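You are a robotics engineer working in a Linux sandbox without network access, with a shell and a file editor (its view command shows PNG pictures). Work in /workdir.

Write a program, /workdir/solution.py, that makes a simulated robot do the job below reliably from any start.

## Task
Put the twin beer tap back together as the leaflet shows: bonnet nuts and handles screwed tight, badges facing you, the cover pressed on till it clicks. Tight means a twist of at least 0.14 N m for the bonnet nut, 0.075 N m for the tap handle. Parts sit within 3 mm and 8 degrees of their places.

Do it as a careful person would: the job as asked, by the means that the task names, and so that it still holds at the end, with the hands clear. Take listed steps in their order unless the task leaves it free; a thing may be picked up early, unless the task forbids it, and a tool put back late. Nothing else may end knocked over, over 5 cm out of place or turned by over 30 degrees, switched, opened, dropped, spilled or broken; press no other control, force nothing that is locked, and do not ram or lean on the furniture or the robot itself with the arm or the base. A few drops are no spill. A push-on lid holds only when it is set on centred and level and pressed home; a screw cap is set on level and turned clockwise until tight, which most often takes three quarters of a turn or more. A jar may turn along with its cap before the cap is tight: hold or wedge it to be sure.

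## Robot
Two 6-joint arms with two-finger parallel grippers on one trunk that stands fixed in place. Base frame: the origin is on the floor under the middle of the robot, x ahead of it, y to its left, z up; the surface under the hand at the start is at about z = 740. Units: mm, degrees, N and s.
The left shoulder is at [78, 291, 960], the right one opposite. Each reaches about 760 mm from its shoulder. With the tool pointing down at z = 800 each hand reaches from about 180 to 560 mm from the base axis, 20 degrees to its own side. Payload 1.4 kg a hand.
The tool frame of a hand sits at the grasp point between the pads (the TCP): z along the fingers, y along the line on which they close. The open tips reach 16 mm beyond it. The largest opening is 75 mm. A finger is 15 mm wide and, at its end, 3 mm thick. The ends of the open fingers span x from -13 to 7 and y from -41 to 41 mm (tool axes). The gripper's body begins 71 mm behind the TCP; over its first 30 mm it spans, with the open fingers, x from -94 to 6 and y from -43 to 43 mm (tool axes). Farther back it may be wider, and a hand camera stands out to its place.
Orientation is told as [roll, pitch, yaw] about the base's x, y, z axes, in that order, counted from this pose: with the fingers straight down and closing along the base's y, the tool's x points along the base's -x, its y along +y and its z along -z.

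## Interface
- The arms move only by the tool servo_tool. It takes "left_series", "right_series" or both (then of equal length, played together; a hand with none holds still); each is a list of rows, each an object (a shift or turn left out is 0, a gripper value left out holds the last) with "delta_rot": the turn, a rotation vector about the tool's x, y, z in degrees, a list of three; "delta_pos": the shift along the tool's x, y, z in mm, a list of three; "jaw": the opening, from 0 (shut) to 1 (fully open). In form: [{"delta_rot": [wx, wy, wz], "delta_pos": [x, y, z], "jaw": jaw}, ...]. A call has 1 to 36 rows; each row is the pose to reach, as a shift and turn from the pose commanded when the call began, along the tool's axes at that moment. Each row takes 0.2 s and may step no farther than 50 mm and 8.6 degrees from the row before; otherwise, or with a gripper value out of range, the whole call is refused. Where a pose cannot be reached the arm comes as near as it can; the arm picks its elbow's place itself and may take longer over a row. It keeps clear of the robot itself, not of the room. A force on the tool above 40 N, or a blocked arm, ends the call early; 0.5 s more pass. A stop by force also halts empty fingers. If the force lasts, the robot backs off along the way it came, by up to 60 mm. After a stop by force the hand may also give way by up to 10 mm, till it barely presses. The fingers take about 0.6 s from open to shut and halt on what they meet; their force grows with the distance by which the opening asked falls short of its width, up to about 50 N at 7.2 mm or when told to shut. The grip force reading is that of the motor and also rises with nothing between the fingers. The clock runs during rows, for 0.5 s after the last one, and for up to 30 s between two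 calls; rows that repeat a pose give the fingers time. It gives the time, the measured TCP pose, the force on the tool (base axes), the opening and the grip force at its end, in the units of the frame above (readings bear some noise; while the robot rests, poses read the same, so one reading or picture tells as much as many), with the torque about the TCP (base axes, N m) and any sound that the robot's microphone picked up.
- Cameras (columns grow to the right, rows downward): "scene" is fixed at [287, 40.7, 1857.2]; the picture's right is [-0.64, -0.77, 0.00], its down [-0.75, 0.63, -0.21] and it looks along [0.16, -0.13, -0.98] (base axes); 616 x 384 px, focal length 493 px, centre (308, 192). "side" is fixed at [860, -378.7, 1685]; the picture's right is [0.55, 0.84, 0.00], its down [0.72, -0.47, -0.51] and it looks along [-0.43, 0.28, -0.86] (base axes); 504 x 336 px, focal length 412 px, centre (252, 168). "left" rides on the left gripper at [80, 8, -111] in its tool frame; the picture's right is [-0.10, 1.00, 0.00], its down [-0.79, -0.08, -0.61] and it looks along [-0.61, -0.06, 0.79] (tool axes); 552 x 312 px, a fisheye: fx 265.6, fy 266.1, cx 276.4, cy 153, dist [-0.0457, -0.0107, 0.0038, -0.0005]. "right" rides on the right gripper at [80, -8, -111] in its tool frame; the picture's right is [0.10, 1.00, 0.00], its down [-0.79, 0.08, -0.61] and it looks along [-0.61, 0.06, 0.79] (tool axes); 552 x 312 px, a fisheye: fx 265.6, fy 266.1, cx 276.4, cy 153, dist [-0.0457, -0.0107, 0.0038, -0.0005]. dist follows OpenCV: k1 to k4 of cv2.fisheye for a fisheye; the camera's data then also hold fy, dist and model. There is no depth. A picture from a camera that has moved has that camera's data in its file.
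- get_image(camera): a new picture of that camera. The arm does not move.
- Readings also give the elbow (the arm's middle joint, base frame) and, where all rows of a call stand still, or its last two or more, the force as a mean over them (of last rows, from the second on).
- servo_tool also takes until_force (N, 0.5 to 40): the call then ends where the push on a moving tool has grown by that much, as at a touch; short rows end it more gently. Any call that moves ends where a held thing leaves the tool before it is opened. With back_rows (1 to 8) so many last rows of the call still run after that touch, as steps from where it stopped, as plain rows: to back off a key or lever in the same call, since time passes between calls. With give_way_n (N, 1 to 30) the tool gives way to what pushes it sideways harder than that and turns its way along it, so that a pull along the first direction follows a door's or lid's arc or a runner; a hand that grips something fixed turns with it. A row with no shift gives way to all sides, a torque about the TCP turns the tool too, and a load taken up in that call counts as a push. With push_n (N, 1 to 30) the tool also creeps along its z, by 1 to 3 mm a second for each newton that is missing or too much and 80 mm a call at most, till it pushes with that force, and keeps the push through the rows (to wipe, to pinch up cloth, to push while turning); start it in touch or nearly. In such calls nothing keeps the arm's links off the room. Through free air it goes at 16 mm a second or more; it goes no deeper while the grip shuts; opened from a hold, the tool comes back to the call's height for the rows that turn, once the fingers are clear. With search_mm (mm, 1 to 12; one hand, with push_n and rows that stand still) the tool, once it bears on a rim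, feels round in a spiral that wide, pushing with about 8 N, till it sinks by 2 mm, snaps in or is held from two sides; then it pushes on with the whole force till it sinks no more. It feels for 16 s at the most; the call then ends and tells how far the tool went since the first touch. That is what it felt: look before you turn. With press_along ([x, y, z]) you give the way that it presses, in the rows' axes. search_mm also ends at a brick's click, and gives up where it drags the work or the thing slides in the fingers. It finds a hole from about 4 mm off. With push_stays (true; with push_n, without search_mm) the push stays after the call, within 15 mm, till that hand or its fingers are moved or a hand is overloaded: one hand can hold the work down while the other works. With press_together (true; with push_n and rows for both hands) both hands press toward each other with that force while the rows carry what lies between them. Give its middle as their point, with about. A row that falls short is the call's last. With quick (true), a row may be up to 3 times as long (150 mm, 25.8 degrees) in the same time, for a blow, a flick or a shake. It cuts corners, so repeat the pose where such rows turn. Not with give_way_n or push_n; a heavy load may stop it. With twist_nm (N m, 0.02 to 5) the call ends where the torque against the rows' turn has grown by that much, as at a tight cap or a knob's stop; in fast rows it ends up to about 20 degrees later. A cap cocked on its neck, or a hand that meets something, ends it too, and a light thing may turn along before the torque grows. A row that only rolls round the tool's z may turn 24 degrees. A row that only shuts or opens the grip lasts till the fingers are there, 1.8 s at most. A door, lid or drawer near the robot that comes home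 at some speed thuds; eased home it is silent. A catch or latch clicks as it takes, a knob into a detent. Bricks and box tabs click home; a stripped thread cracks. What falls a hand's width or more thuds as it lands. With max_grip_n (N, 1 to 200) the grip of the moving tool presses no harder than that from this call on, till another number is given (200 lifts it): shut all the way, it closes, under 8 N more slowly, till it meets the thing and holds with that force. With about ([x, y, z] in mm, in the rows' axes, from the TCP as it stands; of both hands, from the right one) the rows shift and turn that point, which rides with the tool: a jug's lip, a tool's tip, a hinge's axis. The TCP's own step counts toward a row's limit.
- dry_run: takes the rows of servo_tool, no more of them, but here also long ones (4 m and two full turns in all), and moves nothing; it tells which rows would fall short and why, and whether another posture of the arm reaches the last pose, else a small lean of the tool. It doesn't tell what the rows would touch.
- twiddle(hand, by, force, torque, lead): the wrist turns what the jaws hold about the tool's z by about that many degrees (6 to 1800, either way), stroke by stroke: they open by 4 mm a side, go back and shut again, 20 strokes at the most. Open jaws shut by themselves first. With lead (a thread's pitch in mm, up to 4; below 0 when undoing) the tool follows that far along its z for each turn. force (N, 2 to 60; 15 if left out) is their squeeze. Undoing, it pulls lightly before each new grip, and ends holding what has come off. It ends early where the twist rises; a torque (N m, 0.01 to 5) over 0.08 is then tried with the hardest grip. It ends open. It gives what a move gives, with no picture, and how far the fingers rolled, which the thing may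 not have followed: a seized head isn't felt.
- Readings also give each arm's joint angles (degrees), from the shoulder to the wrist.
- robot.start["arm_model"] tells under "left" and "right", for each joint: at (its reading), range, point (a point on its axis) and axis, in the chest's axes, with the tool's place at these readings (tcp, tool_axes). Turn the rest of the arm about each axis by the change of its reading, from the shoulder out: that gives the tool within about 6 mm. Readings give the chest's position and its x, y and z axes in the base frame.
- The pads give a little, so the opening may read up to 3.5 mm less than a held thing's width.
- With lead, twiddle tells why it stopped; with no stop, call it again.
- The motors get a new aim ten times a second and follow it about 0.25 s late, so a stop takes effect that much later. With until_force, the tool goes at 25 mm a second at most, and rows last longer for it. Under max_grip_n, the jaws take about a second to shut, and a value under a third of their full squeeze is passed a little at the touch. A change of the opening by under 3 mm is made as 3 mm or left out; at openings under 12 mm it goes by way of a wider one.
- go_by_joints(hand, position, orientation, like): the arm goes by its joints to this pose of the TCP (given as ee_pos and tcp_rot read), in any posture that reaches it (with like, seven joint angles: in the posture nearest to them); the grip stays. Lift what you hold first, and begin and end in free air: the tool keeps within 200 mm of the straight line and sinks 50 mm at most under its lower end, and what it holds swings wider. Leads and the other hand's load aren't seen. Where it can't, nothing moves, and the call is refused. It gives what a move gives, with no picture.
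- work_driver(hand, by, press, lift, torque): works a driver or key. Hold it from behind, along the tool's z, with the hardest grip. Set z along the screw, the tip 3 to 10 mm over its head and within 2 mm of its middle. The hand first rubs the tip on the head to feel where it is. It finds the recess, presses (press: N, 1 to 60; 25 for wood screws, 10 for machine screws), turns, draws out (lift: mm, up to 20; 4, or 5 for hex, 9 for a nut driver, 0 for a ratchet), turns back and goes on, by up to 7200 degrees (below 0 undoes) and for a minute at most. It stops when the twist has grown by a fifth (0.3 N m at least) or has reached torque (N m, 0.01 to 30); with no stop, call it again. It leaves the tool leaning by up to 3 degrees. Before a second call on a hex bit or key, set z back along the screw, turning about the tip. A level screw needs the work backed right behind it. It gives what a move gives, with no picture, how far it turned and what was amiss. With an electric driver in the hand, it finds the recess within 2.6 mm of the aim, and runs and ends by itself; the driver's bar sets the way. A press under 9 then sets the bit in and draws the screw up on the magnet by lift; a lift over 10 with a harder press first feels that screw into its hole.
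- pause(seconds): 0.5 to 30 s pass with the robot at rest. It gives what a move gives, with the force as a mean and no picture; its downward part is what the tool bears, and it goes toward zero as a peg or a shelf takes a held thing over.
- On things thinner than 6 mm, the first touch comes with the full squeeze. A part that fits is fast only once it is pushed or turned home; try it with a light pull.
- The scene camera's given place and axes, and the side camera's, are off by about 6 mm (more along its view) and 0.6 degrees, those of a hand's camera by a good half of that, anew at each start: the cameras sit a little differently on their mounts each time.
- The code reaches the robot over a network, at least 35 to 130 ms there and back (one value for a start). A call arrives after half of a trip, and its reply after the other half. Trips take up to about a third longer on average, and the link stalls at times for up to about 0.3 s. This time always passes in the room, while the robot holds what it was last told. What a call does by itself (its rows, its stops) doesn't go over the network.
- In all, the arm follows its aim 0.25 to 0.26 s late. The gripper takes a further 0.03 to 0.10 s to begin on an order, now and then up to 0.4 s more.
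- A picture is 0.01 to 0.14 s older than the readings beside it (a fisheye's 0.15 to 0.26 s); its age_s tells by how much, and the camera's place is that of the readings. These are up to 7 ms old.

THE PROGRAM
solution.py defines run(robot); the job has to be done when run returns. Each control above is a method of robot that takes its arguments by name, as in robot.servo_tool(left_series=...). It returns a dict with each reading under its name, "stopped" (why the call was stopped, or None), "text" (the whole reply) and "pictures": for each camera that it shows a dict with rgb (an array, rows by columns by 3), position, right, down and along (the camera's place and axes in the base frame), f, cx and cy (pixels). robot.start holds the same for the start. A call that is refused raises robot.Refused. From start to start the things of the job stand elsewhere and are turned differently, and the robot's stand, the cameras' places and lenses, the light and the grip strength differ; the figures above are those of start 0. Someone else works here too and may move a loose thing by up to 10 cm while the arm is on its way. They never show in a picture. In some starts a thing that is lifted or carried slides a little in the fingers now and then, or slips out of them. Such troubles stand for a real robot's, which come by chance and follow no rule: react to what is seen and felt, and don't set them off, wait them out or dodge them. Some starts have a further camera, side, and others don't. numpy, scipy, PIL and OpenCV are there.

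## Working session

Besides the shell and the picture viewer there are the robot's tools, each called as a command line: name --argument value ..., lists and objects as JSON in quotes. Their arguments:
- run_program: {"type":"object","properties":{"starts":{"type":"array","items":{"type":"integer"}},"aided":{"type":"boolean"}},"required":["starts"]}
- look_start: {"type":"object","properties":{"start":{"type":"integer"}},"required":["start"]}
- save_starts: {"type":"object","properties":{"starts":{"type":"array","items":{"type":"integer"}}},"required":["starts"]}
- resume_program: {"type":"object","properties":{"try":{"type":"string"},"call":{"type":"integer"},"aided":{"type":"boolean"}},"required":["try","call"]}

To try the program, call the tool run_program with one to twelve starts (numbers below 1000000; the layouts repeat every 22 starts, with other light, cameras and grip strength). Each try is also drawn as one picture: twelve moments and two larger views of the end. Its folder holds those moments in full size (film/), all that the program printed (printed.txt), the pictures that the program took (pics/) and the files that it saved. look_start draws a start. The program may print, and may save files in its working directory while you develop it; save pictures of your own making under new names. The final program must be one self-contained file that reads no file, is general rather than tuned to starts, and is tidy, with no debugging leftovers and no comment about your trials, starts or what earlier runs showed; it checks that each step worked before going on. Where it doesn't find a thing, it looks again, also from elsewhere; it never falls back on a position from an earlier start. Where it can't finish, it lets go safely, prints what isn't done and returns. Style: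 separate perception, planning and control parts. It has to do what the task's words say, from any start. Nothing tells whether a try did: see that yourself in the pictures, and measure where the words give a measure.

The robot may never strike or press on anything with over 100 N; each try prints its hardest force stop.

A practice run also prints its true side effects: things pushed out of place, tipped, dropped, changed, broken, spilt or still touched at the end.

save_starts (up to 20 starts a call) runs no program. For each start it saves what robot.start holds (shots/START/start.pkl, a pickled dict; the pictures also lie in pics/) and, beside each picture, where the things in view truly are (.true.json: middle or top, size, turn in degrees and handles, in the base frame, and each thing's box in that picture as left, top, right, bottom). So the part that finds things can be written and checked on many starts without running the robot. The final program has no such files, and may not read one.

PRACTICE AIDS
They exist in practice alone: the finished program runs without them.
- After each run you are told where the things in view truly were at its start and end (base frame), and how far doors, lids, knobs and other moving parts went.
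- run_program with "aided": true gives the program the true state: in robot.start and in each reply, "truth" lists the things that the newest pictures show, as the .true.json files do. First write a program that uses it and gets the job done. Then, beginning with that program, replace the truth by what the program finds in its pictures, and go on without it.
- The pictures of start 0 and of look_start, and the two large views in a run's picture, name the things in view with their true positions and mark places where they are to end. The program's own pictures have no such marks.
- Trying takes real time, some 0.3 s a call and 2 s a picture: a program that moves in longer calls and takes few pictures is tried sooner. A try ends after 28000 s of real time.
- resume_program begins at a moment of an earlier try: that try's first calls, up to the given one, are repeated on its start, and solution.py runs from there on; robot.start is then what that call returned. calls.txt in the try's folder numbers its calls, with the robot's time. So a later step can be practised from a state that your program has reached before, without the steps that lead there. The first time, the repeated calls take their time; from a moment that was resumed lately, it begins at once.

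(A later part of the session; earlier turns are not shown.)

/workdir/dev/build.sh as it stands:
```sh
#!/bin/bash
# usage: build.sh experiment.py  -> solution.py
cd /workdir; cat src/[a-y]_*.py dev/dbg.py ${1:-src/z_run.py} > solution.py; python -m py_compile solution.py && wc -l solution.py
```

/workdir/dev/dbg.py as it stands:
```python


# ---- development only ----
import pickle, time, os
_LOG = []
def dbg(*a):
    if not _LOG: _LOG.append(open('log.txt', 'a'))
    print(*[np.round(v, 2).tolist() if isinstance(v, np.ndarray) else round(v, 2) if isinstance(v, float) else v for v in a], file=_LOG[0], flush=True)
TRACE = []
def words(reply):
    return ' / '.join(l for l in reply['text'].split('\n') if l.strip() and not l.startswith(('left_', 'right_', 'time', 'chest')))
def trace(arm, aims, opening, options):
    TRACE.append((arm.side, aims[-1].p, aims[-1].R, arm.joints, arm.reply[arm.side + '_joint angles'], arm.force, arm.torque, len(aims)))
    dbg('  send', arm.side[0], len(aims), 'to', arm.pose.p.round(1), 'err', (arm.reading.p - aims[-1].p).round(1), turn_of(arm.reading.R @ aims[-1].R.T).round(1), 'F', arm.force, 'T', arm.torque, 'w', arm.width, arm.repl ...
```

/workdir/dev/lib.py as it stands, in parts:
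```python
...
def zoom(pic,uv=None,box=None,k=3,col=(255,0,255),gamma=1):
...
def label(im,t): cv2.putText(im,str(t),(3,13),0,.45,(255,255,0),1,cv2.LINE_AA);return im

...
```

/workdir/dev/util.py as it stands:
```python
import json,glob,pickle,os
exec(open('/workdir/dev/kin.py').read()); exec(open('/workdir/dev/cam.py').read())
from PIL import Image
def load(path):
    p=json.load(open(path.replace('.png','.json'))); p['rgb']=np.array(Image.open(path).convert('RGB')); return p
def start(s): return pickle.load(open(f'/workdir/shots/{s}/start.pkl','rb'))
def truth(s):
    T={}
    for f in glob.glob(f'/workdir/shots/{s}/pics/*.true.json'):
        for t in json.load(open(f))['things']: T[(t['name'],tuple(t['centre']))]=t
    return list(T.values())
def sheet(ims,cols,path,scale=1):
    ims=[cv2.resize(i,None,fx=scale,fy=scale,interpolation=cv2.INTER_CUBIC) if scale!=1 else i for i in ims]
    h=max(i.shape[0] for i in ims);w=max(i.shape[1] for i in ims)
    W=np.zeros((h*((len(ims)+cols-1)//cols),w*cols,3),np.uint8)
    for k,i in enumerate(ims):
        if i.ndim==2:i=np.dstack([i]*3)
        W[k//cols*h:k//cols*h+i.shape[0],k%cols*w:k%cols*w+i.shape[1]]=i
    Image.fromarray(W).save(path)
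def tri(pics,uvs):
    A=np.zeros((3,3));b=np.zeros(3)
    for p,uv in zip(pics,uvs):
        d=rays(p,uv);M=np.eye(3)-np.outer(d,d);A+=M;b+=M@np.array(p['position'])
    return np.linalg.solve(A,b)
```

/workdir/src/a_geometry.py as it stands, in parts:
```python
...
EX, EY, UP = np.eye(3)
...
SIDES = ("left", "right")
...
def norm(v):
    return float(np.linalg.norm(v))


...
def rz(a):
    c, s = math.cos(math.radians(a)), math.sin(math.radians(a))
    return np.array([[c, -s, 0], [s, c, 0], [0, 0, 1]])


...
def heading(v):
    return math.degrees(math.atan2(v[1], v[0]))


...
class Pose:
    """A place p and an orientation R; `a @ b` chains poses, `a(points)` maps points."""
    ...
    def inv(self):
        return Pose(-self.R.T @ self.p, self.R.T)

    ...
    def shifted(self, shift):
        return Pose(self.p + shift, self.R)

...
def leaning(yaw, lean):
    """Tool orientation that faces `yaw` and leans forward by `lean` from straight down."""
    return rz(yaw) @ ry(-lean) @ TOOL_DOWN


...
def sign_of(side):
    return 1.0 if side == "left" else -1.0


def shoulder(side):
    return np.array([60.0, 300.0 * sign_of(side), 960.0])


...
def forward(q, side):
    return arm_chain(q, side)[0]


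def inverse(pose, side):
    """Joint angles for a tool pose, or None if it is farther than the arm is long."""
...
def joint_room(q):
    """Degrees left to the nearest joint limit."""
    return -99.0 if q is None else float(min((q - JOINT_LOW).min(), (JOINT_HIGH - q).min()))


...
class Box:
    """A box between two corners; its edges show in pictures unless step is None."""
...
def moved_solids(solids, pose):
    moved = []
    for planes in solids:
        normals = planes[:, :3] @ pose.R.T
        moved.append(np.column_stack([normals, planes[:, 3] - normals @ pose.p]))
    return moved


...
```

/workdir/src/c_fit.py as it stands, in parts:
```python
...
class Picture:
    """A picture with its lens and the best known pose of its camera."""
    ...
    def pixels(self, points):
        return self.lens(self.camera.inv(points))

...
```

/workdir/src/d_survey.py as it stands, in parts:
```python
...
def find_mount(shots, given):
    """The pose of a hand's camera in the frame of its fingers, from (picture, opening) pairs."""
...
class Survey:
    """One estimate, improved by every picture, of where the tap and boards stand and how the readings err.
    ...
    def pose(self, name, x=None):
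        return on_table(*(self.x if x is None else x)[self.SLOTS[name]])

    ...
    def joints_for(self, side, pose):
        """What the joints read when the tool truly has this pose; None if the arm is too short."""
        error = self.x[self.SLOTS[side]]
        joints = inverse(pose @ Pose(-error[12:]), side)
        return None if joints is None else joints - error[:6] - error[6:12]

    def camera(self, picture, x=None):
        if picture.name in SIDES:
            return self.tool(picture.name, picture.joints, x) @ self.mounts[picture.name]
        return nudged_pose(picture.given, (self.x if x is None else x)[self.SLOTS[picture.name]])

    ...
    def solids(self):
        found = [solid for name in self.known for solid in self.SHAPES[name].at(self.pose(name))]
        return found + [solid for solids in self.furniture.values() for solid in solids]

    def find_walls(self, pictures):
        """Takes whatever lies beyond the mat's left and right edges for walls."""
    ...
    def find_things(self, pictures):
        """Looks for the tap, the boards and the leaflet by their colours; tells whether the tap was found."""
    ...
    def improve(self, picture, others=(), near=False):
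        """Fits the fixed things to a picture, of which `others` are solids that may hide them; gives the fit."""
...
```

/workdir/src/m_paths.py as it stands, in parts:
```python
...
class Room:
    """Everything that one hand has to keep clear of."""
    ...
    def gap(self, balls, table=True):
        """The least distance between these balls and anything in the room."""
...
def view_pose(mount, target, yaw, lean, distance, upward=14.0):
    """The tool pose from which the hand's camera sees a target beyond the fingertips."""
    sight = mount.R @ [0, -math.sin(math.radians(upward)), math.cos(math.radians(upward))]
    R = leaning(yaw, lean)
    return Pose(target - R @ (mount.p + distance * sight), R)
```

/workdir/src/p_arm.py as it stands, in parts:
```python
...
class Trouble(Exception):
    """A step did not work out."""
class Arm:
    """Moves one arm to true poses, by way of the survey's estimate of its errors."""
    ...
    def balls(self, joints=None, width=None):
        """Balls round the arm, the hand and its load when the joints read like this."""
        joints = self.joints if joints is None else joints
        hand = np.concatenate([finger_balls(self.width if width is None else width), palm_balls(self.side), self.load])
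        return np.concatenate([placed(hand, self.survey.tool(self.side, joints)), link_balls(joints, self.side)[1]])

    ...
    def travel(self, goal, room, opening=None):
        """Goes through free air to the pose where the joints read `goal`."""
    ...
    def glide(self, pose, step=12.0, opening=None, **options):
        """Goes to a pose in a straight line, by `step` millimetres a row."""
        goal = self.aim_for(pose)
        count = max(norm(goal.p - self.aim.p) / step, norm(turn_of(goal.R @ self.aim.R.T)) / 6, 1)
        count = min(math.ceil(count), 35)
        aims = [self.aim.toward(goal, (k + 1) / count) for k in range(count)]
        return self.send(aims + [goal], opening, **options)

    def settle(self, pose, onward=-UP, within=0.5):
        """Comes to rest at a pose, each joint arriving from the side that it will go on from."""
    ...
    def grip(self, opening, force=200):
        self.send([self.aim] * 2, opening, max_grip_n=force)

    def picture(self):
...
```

```bash
cd /workdir/dev; cat > x0.py <<'E'

def PARK(s): return inverse(Pose((240,290*sign_of(s),1010),leaning(0,0)),s)
class Lab:
  def __init__(L,robot):
    L.robot=robot;L.S=S=Survey();L.A=A={s:Arm(robot,s,S) for s in SIDES};L.T={}
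    if os.path.exists('/workdir/dev/state.pkl') and robot.start['time']>0:
        x,cov,M,known,furn,L.T=pickle.load(open('/workdir/dev/state.pkl','rb'))
        S.x,S.covariance,S.known,S.furniture=x,cov,known,furn;S.mounts={s:Pose(*m) for s,m in M.items()};return
    L.T=robot.start['truth']
    for s in SIDES: A[s].travel(PARK(s),L.room(s))
    pics=[Picture(c,robot.get_image(camera=c)['pictures'][c]) for c in('scene',)]
    S.find_things(pics[:1])
    for k,p in enumerate(pics):S.improve(p,near=k==0)
    for t in L.T:
        if t['name']=='parts board':
            n=min(('left board','right board'),key=lambda n:norm(S.pose(n).p[:2]-t['centre'][:2]))
            H=np.eye(51)[S.SLOTS[n]];z=np.r_[t['centre'][:2],t['yaw']+90];K=S.covariance@H.T@np.linalg.inv(H@S.covariance@H.T+np.eye(3)*.09)
            S.x=S.x+K@(z-H@S.x);S.covariance=S.covariance-K@H@S.covariance
    tap=S.pose('tap');S.find_walls(pics+[A[s].picture() for s in SIDES])
    for s in SIDES:
        a=A[s];sh=shoulder(s);tg=tap((-40,0,60));yaw=heading(tg-sh)
        if norm((tg-sh)[:2])>750: continue
        a.travel(inverse(Pose(sh+rz(yaw)@[230,0,0],leaning(yaw,10)),s),L.room(s))
        shots=[(a.picture(),a.width)];a.grip(24);shots.append((a.picture(),a.width));a.grip(75)
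        S.mounts[s],sup=find_mount(shots,a.given_mount);dbg('mount',S.mounts[s].p-a.given_mount.p,sup)
        L.snap(a)
        for tg,dy,lean,dist in((tg,0,20,330),(tg,30,30,300),(tg,-30,35,280),(tg,0,45,260),(S.pose(s+' board').p,0,10,300),(S.pose(s+' board').p,0,35,220)):
            q=S.joints_for(s,view_pose(S.mounts[s],tg,heading(tg-sh)+dy,lean,dist))
            if joint_room(q)>3 and L.room(s).gap(a.balls(q))>30:
                a.travel(q,L.room(s));L.snap(a)
        dbg('x',s,S.x[S.SLOTS[s]],S.x[42:],np.sqrt(np.diag(S.covariance))[42:])
        a.travel(PARK(s),L.room(s))
    L.save()
  def save(L):
    S=L.S;pickle.dump((S.x,S.covariance,{s:(m.p,m.R) for s,m in S.mounts.items()},S.known,S.furniture,L.T),open('state.pkl','wb'))
  def room(L,side):
    o=L.A['left' if side=='right' else 'right'];S=L.S
    ex=[]
    for n in S.known[1:]: ex+=moved_solids(Box((25,-110,0),(55,110,86),None).solids,S.pose(n))
    return Room(S.solids()+ex,o.balls())
  def snap(L,a):
    p=a.picture();L.S.improve(p);return p
  def go(L,a,pose,opening=None):
    q=L.S.joints_for(a.side,pose)
    if joint_room(q)<0: raise Trouble('unreachable %s %s'%(pose.p,q))
    a.travel(q,L.room(a.side),opening)
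  def thing(L,name,side):
    return sorted([t for t in L.T if t['name']==name],key=lambda t:-sign_of(side)*t['centre'][1])[0]
  def truth(L,name,near,cam='scene'):
    T=L.robot.get_image(camera=cam)['truth'];T=[t for t in T if t['name']==name]
    t=min(T,key=lambda t:norm(np.array(t['centre'])-near)) if T else None
    if t:dbg('TRUTH',name,t['centre'],'tap frame',L.S.pose('tap').inv(t['centre']).round(1),'yaw',t['yaw'],'tilt',t['tilt'],t['foot_top_z'])
    return t
  def pick(L,a,foot,low,size,lean=30,yaw=None,point=(0,0,11),force=200):
    """low: height of the fingers' lowest corner above foot"""
    yaw=heading(foot-shoulder(a.side)) if yaw is None else yaw
    R=leaning(yaw,lean);pt=np.array(point,float)
    p=foot-R@pt;p[2]=foot[2]+low-min((R@[6,0,16.3])[2],(R@[-4,0,16.3])[2])
    g=Pose(p,R);L.go(a,g.shifted(UP*70),size+16);a.settle(g.shifted(UP*25));a.glide(g,6);a.grip(0,force)
    dbg('grasped',a.width);held=a.pose.inv@Pose(foot)
    a.glide(g.shifted(UP*70),8)
    return g,held
E
cat > x1.py <<'E'
def run(robot):
    L=Lab(robot);S=L.S;D=[]
    dbg('CALLS')
    for name,side,low,size,pt in(('manifold cover','right',2,44,(0,0,11)),('seat ring','right',2,18,(0,0,11)),('ball lever','left',45,9,(-2,0,6)),('friction ring','left',1.5,21,(0,0,11)),('bonnet nut','left',10,34,(-3,0,4)),('beer badge','left',32,50,(-2,0,6))):
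        a=L.A[side];o=L.A['left' if side=='right' else 'right'];t=L.thing(name,side);foot=np.r_[t['centre'][:2],t['foot_top_z'][0]]
        yaw=t['yaw']+90 if 'badge' in name or 'lever' in name else None
        g,held=L.pick(a,foot,low,size,lean=15 if foot[0]<400 else 30,yaw=yaw,point=pt,force=20)
        D.append((name,'own',a.picture(),None));t2=L.truth(name,a.pose.p,side);dbg('expected foot',(a.pose@held).p)
        sg=sign_of(side)
        for k,lean in enumerate((25,100)):
            show=Pose((380,0,1020),leaning(-sg*55,lean));L.go(a,show)
            c=(a.pose@held)((0,0,t['size'][2]/2 if 'lever' not in name else 25))
            for ln in (55,75)[k:k+1]:
                L.go(o,view_pose(S.mounts[o.side],c,sg*(70,90)[k],ln,185,8));D.append((name,'other',o.picture(),c))
            L.go(o,forward(PARK(o.side),o.side))
        L.go(a,g.shifted(UP*70));a.settle(g.shifted(UP*35));a.glide(g.shifted(UP*.5),4);a.grip(size+16);a.glide(g.shifted(UP*70))
        L.truth(name,foot,side);L.go(a,forward(PARK(side),side))
        pickle.dump([(n,k,p.rgb,None if c is None else p.pixels(c),p.camera.p,p.camera.R) for n,k,p,c in D],open('d.pkl','wb'))
E
cat x0.py x1.py > x.py; ./build.sh dev/x.py
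```

```text
1101 solution.py
```

run_program --starts '[3]' --aided true

```text
start 3: the program ran to its end; ended at 400 s after 206 calls; force stops 0; side effects: none; picture: runs/009_start3/film.png
truly, at the start (base frame, mm): seat ring middle [608.0, 162.0, 746.0], turned 105.0 degrees; ball lever middle [498.0, 267.0, 788.0], turned -91.0 degrees; friction ring middle [347.0, 169.0, 744.0], turned 82.0 degrees; beer badge middle [496.0, 192.0, 783.0], turned -91.0 degrees; seat ring middle [327.0, 22.0, 746.0], turned 138.0 degrees; ball lever middle [417.0, -335.0, 788.0], turned -115.0 degrees; friction ring middle [586.0, -77.0, 744.0], turned 100.0 degrees; water badge middle [450.0, -267.0, 783.0], turned -115.0 degrees; bonnet nut middle [365.0, 105.0, 757.0], turned 31.0 degrees; tap handle middle [303.0, 207.0, 751.0], turned -25.0 degrees; bonnet nut middle [407.0, -107.0, 757.0], turned -2.0 degrees; tap handle middle [301.0, -265.0, 756.0], turned -140.0 degrees; manifold cover middle [262.0, -84.0, 747.0], turned -165.0 degrees; parts board middle [458.0, 267.0, 759.0], turned -91.0 degrees; parts board middle [381.0, -317.0, 759.0], turned -115.0 degrees
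truly, at the end (base frame, mm): seat ring middle [608.0, 162.0, 746.0], turned 105.0 degrees; ball lever middle [517.0, 265.0, 788.0], turned -92.0 degrees; friction ring middle [349.0, 169.0, 744.0], turned 78.0 degrees; beer badge middle [518.0, 190.0, 783.0], turned -92.0 degrees; seat ring middle [331.0, 16.0, 746.0], turned 138.0 degrees; ball lever middle [417.0, -335.0, 788.0], turned -115.0 degrees; friction ring middle [586.0, -77.0, 744.0], turned 100.0 degrees; water badge middle [450.0, -267.0, 783.0], turned -115.0 degrees; bonnet nut middle [394.0, 105.0, 757.0], turned -30.0 degrees; tap handle middle [304.0, 207.0, 751.0], turned 44.0 degrees; bonnet nut middle [407.0, -107.0, 757.0], turned -2.0 degrees; tap handle middle [301.0, -265.0, 756.0], turned -140.0 degrees; manifold cover middle [268.0, -90.0, 747.0], turned -166.0 degrees; parts board middle [381.0, -317.0, 759.0], turned -115.0 degrees; parts board middle [477.0, 267.0, 759.0], turned -92.0 degrees
```

```bash
cd /workdir/dev; sed -i "s/if l.strip() and not l.startswith(('left_', 'right_', 'time', 'chest'))/if l.strip() and not l.startswith(('left_', 'right_', 'time', 'chest', 'left joints allow', 'right joints allow'))/" dbg.py; f=../runs/009_start3/log.txt; grep -E "^(x |TRUTH|grasped|expected|mount|wall)" $f; sed -n '/CALLS/,$p' $f | sed 's/[a-z]* joints allow.*0\]//' | head -8 | cut -c1-200;  grep "send . 7 " $f | sed 's/[a-z]* joints allow.*0\]//' | cut -c1-100| tail -32; python - <<'E'
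from lib import *
D=pickle.load(open('../runs/009_start3/d.pkl','rb'))
ims=[]
class P:pass
for n,k,rgb,uv,_,_ in D:
    p=P();p.rgb=rgb;c=(276,140) if uv is None else uv
    ims.append(label(zoom(p,None,(c[0]-80,c[1]-65,c[0]+80,c[1]+65),2.2,gamma=.75),n+' '+k))
sheet(ims,6,'../v/a.png')
E
```

```text
wall 1 [690.0]
wall -1 [670.0]
mount [-2.76, -2.0, 3.46] 0.69
x left [3.2, 1.56, -1.63, 0.16, 2.81, -0.21, 0.01, -0.0, -0.0, -0.0, 0.03, 0.0, -4.46, -0.3, 0.69] [529.27, -34.47, -1.81, 457.66, 265.14, -1.88, 381.32, -315.02, -25.18] [0.5, 0.68, 0.15, 0.3, 0.29, 0.24, 0.3, 0.29, 0.25]
mount [0.15, -0.03, -4.68] 0.69
x right [0.0, 0.0, 0.0, 0.0, 0.0, 0.0, 0.0, 0.0, 0.0, 0.0, 0.0, 0.0, 0.0, 0.0, 0.0] [529.27, -34.47, -1.81, 457.66, 265.14, -1.88, 381.32, -315.02, -25.18] [0.5, 0.68, 0.15, 0.3, 0.29, 0.24, 0.3, 0.29, 0.25]
grasped 43.1
TRUTH manifold cover [268.0, -87.0, 815.0] tap frame [-259.5, -60.8, 75.0] yaw -166.0 tilt 0 [808.0, 822.0]
expected foot [264.39, -82.53, 808.41]
TRUTH manifold cover [268.0, -90.0, 747.0] tap frame [-259.4, -63.8, 7.0] yaw -166.0 tilt 0 [740.0, 754.0]
grasped 17.4
TRUTH seat ring [333.0, 18.0, 815.0] tap frame [-197.8, 46.2, 75.0] yaw 137.0 tilt 0 [809.0, 821.0]
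expected foot [326.95, 21.14, 808.4]
TRUTH seat ring [331.0, 16.0, 746.0] tap frame [-199.8, 44.2, 6.0] yaw 138.0 tilt 0 [740.0, 752.0]
grasped 0.0
TRUTH ball lever [517.0, 265.0, 788.0] tap frame [-21.7, 298.9, 48.0] yaw -92.0 tilt 0 [752.0, 824.0]
expected foot [496.09, 266.66, 820.19]
TRUTH ball lever [517.0, 265.0, 788.0] tap frame [-21.7, 298.9, 48.0] yaw -92.0 tilt 0 [752.0, 824.0]
grasped 16.1
TRUTH friction ring [350.0, 174.0, 744.0] tap frame [-185.8, 202.7, 4.0] yaw 81.0 tilt 0 [740.0, 749.0]
expected foot [348.31, 170.03, 807.33]
TRUTH friction ring [349.0, 169.0, 744.0] tap frame [-186.6, 197.7, 4.0] yaw 78.0 tilt 0 [740.0, 749.0]
grasped 35.0
TRUTH bonnet nut [374.0, 114.0, 824.0] tap frame [-159.9, 143.5, 84.0] yaw -29.0 tilt 90 [805.0, 843.0]
expected foot [365.64, 104.52, 808.9]
TRUTH bonnet nut [394.0, 105.0, 757.0] tap frame [-139.6, 135.1, 17.0] yaw -30.0 tilt 90 [737.0, 777.0]
grasped 0.0
TRUTH beer badge [518.0, 190.0, 783.0] tap frame [-18.4, 224.0, 43.0] yaw -92.0 tilt 9 [750.0, 817.0]
expected foot [497.26, 192.28, 819.01]
TRUTH beer badge [518.0, 190.0, 783.0] tap frame [-18.4, 224.0, 43.0] yaw -92.0 tilt 9 [750.0, 817.0]
CALLS
  send r 9 to [262.3, -87.9, 829.7] err [2.2, -1.8, 0.4] [0.1, 0.1, -0.3] F [-3.5, -2.8, 1.9] T [-0.02, 0.01, -0.05] w 59.8 0.0  
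  send r 7 to [261.0, -87.3, 784.9] err [0.9, -1.2, 0.6] [0.0, -0.0, -0.2] F [-1.0, 0.4, 2.2] T [-0.04, 0.03, -0.01] w 59.8 0.1  
  send r 7 to [258.7, -85.7, 784.1] err [-0.4, -0.8, 0.4] [-0.2, 0.3, -0.1] F [-1.3, 0.1, 2.5] T [-0.07, 0.02, -0.05] w 59.8 0.0  
  send r 7 to [260.2, -84.9, 785.3] err [-0.3, 0.3, 1.4] [-0.0, 0.1, -0.1] F [-0.2, -0.2, 1.6] T [-0.02, 0.01, -0.03] w 59.8 0.1  
  send r 7 to [259.9, -87.1, 784.0] err [-0.4, -0.7, 1.1] [-0.3, -0.1, -0.3] F [-1.6, -0.6, 2.1] T [-0.05, 0.0, -0.05] w 59.8 0.0  
  send r 6 to [260.1, -86.5, 758.8] err [-0.3, -1.0, 0.6] [-0.4, 0.1, -0.2] F [-1.7, -0.7, 5.1] T [0.06, 0.13, -0.02] w 59.8 0.1  
  send r 2 to [259.0, -85.0, 758.3] err [-1.4, 0.5, 0.1] [0.4, 0.6, 0.1] F [-2.5, -2.2, 3.8] T [0.05, 0.02, 0.0] w 43.1 19.0 {'max_grip_n': 20} 
  send l 7 to [493.0, 267.7, 849.5] err [-1.6, -0.2, 0.5] [0.2, 0.2, 0.3] F [-2.9, -0.3, 0.6] T [0.0
  send l 7 to [495.6, 267.1, 850.0] err [0.7, 0.0, 1.4] [0.3, -0.0, 0.3] F [-0.2, -0.3, 2.1] T [0.06
  send l 7 to [492.1, 266.8, 847.4] err [-0.5, -0.3, -0.3] [0.1, 0.1, 0.2] F [2.1, -1.0, 1.2] T [0.0
  send l 7 to [494.3, 267.1, 850.0] err [0.5, -0.2, 0.6] [0.3, 0.1, 0.3] F [-1.8, -0.6, 1.0] T [0.0,
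  send l 7 to [493.7, 266.1, 882.7] err [0.9, -1.1, -0.7] [0.2, 0.0, 0.0] F [0.6, 0.3, -1.5] T [-0.0
  send l 7 to [342.7, 171.5, 785.1] err [-1.0, 1.2, 1.7] [0.4, -0.1, 0.2] F [0.8, -1.2, 0.4] T [0.08
  send l 7 to [344.9, 168.8, 782.6] err [-0.4, -0.1, 0.7] [-0.0, 0.1, 0.3] F [-1.0, -0.6, 2.0] T [-0
  send l 7 to [344.0, 170.6, 783.4] err [-0.9, 0.3, 0.2] [0.1, 0.1, 0.0] F [-0.5, -0.1, 0.7] T [0.03
  send l 7 to [346.2, 169.4, 784.4] err [0.9, -0.3, 0.8] [0.2, -0.1, 0.2] F [-2.6, 2.0, 0.7] T [0.03
  send l 7 to [343.9, 170.4, 792.4] err [0.4, -0.2, -0.5] [0.1, 0.1, 0.2] F [-2.0, 0.6, 0.6] T [0.02
  send l 7 to [344.1, 170.1, 794.8] err [0.1, -0.3, 0.4] [0.3, -0.1, 0.1] F [0.9, 0.0, 1.2] T [0.02,
  send l 7 to [345.0, 170.0, 794.0] err [0.7, -0.4, 0.7] [0.2, 0.0, 0.0] F [-0.4, 0.6, 1.7] T [0.02,
  send l 7 to [344.3, 170.8, 793.1] err [0.6, 0.1, 0.0] [0.0, -0.0, 0.1] F [-3.4, 0.3, 1.1] T [0.01,
  send l 7 to [343.2, 170.4, 826.7] err [-0.7, 0.3, -2.0] [0.0, -0.0, -0.1] F [1.1, 0.5, -2.1] T [-0
  send l 7 to [361.7, 108.5, 793.4] err [0.5, 1.4, 1.0] [0.1, -0.2, 0.2] F [-0.5, -0.7, 1.8] T [0.04
  send l 7 to [362.1, 105.3, 792.4] err [1.0, -0.4, 1.3] [0.2, 0.2, 0.3] F [-1.3, -0.5, 1.1] T [0.0,
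  send l 7 to [360.6, 108.0, 792.0] err [-0.1, 0.4, 0.9] [0.1, 0.0, 0.1] F [-0.1, -0.2, 1.6] T [0.04
  send l 7 to [361.7, 107.9, 791.4] err [-0.1, 1.1, 0.0] [0.2, -0.1, 0.2] F [1.8, -1.9, -0.5] T [0.0
  send l 7 to [381.8, 0.2, 1019.5] err [1.8, 0.2, -0.5] [0.1, 0.1, 0.5] F [-5.4, 5.4, -5.1] T [-0.01
  send l 7 to [360.3, 107.0, 802.1] err [-1.5, 0.9, -0.2] [0.2, 0.1, 0.1] F [0.8, -0.9, 0.0] T [0.04
  send l 7 to [362.4, 106.8, 803.3] err [-0.8, 0.6, 0.8] [0.5, -0.0, 0.1] F [-1.6, 0.0, 0.6] T [0.02
  send l 7 to [361.9, 107.4, 802.0] err [-0.6, 0.9, 0.6] [0.3, 0.1, 0.2] F [-0.1, -0.7, 0.7] T [0.09
  send l 7 to [363.7, 105.6, 834.6] err [1.5, -0.4, -2.0] [0.1, 0.0, 0.1] F [-0.8, -0.5, -1.6] T [-0
  send l 7 to [491.5, 191.6, 824.5] err [-0.5, 0.3, 0.7] [0.3, -0.0, 0.1] F [-2.7, 0.0, 1.2] T [-0.0
  send l 7 to [492.2, 190.8, 825.0] err [0.5, -0.9, 1.6] [0.1, 0.0, 0.2] F [-1.3, -0.6, 1.4] T [0.04
  send l 7 to [491.2, 192.8, 823.9] err [0.4, -0.3, 1.4] [0.3, 0.1, 0.3] F [-0.5, -0.8, 0.9] T [0.02
  send l 7 to [491.2, 192.4, 824.1] err [0.3, 0.0, 1.3] [0.5, -0.0, 0.4] F [-0.8, 0.0, 2.8] T [0.04,
  send l 7 to [490.6, 190.9, 833.7] err [-0.3, -1.2, 0.8] [0.5, 0.0, 0.2] F [-1.6, -0.5, 1.6] T [0.0
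  send l 7 to [491.2, 193.5, 833.9] err [-0.5, 0.2, 0.7] [0.3, 0.1, 0.3] F [-1.6, -0.3, 0.2] T [0.05
  send l 7 to [490.9, 192.1, 834.8] err [-0.9, 0.2, 1.4] [0.3, -0.1, 0.3] F [-1.2, -0.1, 1.7] T [-0.
  send l 7 to [492.8, 191.5, 834.5] err [0.7, -0.3, 1.8] [0.2, -0.1, 0.3] F [0.3, -0.1, 2.1] T [0.06
  send l 7 to [491.8, 192.1, 865.6] err [1.0, -0.3, -1.5] [0.0, -0.1, 0.1] F [0.7, -0.3, -3.9] T [0.
```

View /workdir/v/a.png

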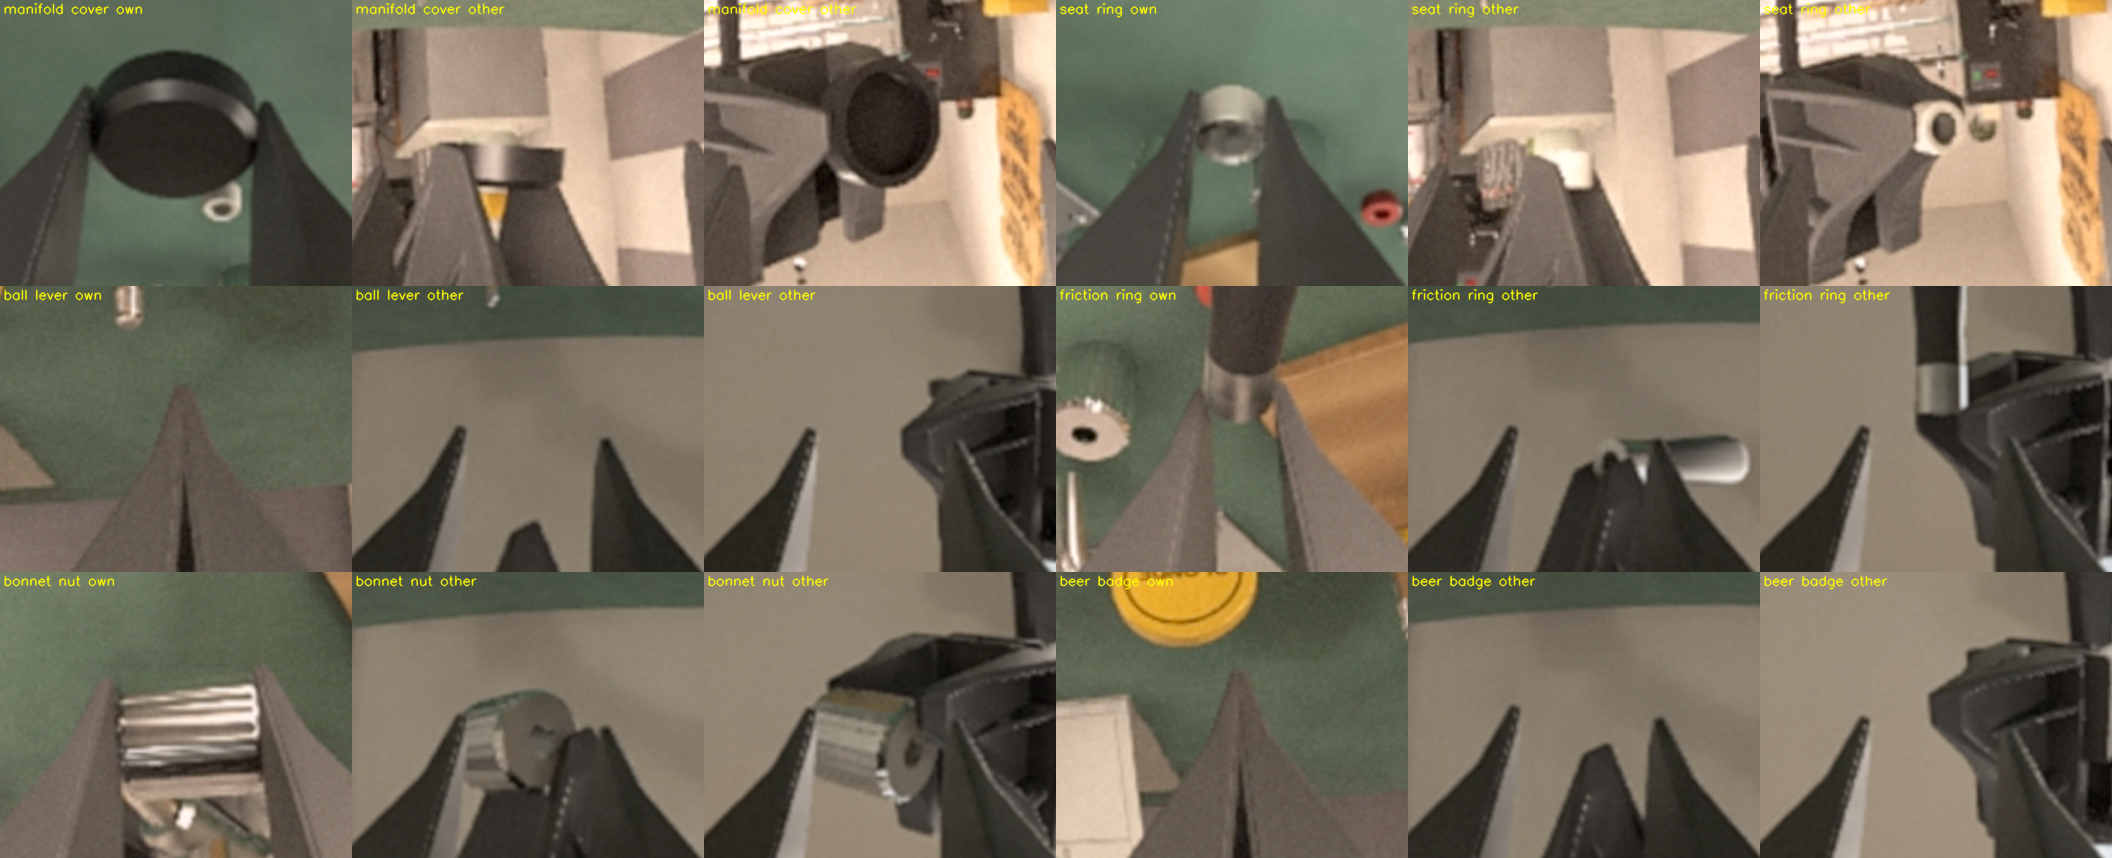

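```bash
cd /workdir/dev; f=../runs/009_start3/log.txt; grep -E "^(improve|tap|left b|right b|leaf)" $f; ls ../runs/009_start3/pics/*.png | head -24 | xargs -n1 basename | tr '\n' ' '; python - <<'E'
from lib import *
fs=sorted(glob.glob('../runs/009_start3/pics/*.png'))[4:16]
sheet([label(load(f)['rgb'],f[-14:]) for f in fs],4,'../v/a.png',.8)
E
```

```text
tap [540.61, -3.95, 0.66] 0.99
left board [467.86, 278.76, -0.24] 0.95
right board [419.44, -260.65, -27.09] 0.37
leaflet [704.92, -85.57, 2.79] 0.93
improve scene doubt 1.5 [[177.0, 311.0], [62.0, 95.0], [30.0, 97.0]] 0.54
improve left doubt 12.4 [[49.0, 204.0], [44.0, 103.0], [2.0, 7.0]] 0.30
improve left doubt 14.5 [[228.0, 467.0], [0.0, 0.0], [15.0, 89.0]] 0.44
improve left doubt 2.4 [[196.0, 444.0], [8.0, 75.0], [19.0, 98.0]] 0.36
improve left doubt 3.0 [[216.0, 487.0], [0.0, 0.0], [6.0, 26.0]] 0.43
improve left doubt 2.0 [[134.0, 304.0], [34.0, 146.0], [9.0, 39.0]] 0.36
improve left doubt 2.3 [[126.0, 319.0], [19.0, 162.0], [2.0, 10.0]] 0.30
improve right doubt 12.2 [[59.0, 147.0], [1.0, 5.0], [20.0, 99.0]] 0.32
improve right doubt 14.0 [[142.0, 372.0], [21.0, 77.0], [0.0, 7.0]] 0.36
improve right doubt 15.2 [[44.0, 402.0], [2.0, 15.0], [0.0, 0.0]] 0.11
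improve right doubt 15.6 [[162.0, 454.0], [14.0, 92.0], [12.0, 78.0]] 0.30
improve right doubt 12.4 [[44.0, 268.0], [7.0, 41.0], [61.0, 143.0]] 0.25
improve right doubt 13.4 [[47.0, 274.0], [8.0, 29.0], [68.0, 156.0]] 0.27
000_left.png 000_right.png 000_scene.png 000_side.png 003_scene.png 004_left.png 005_right.png 007_left.png 009_left.png 012_left.png 014_left.png 016_left.png 019_left.png 021_left.png 024_left.png 027_right.png 030_right.png 032_right.png 034_right.png 037_right.png 039_right.png 042_right.png 044_right.png 057_right.png 
```

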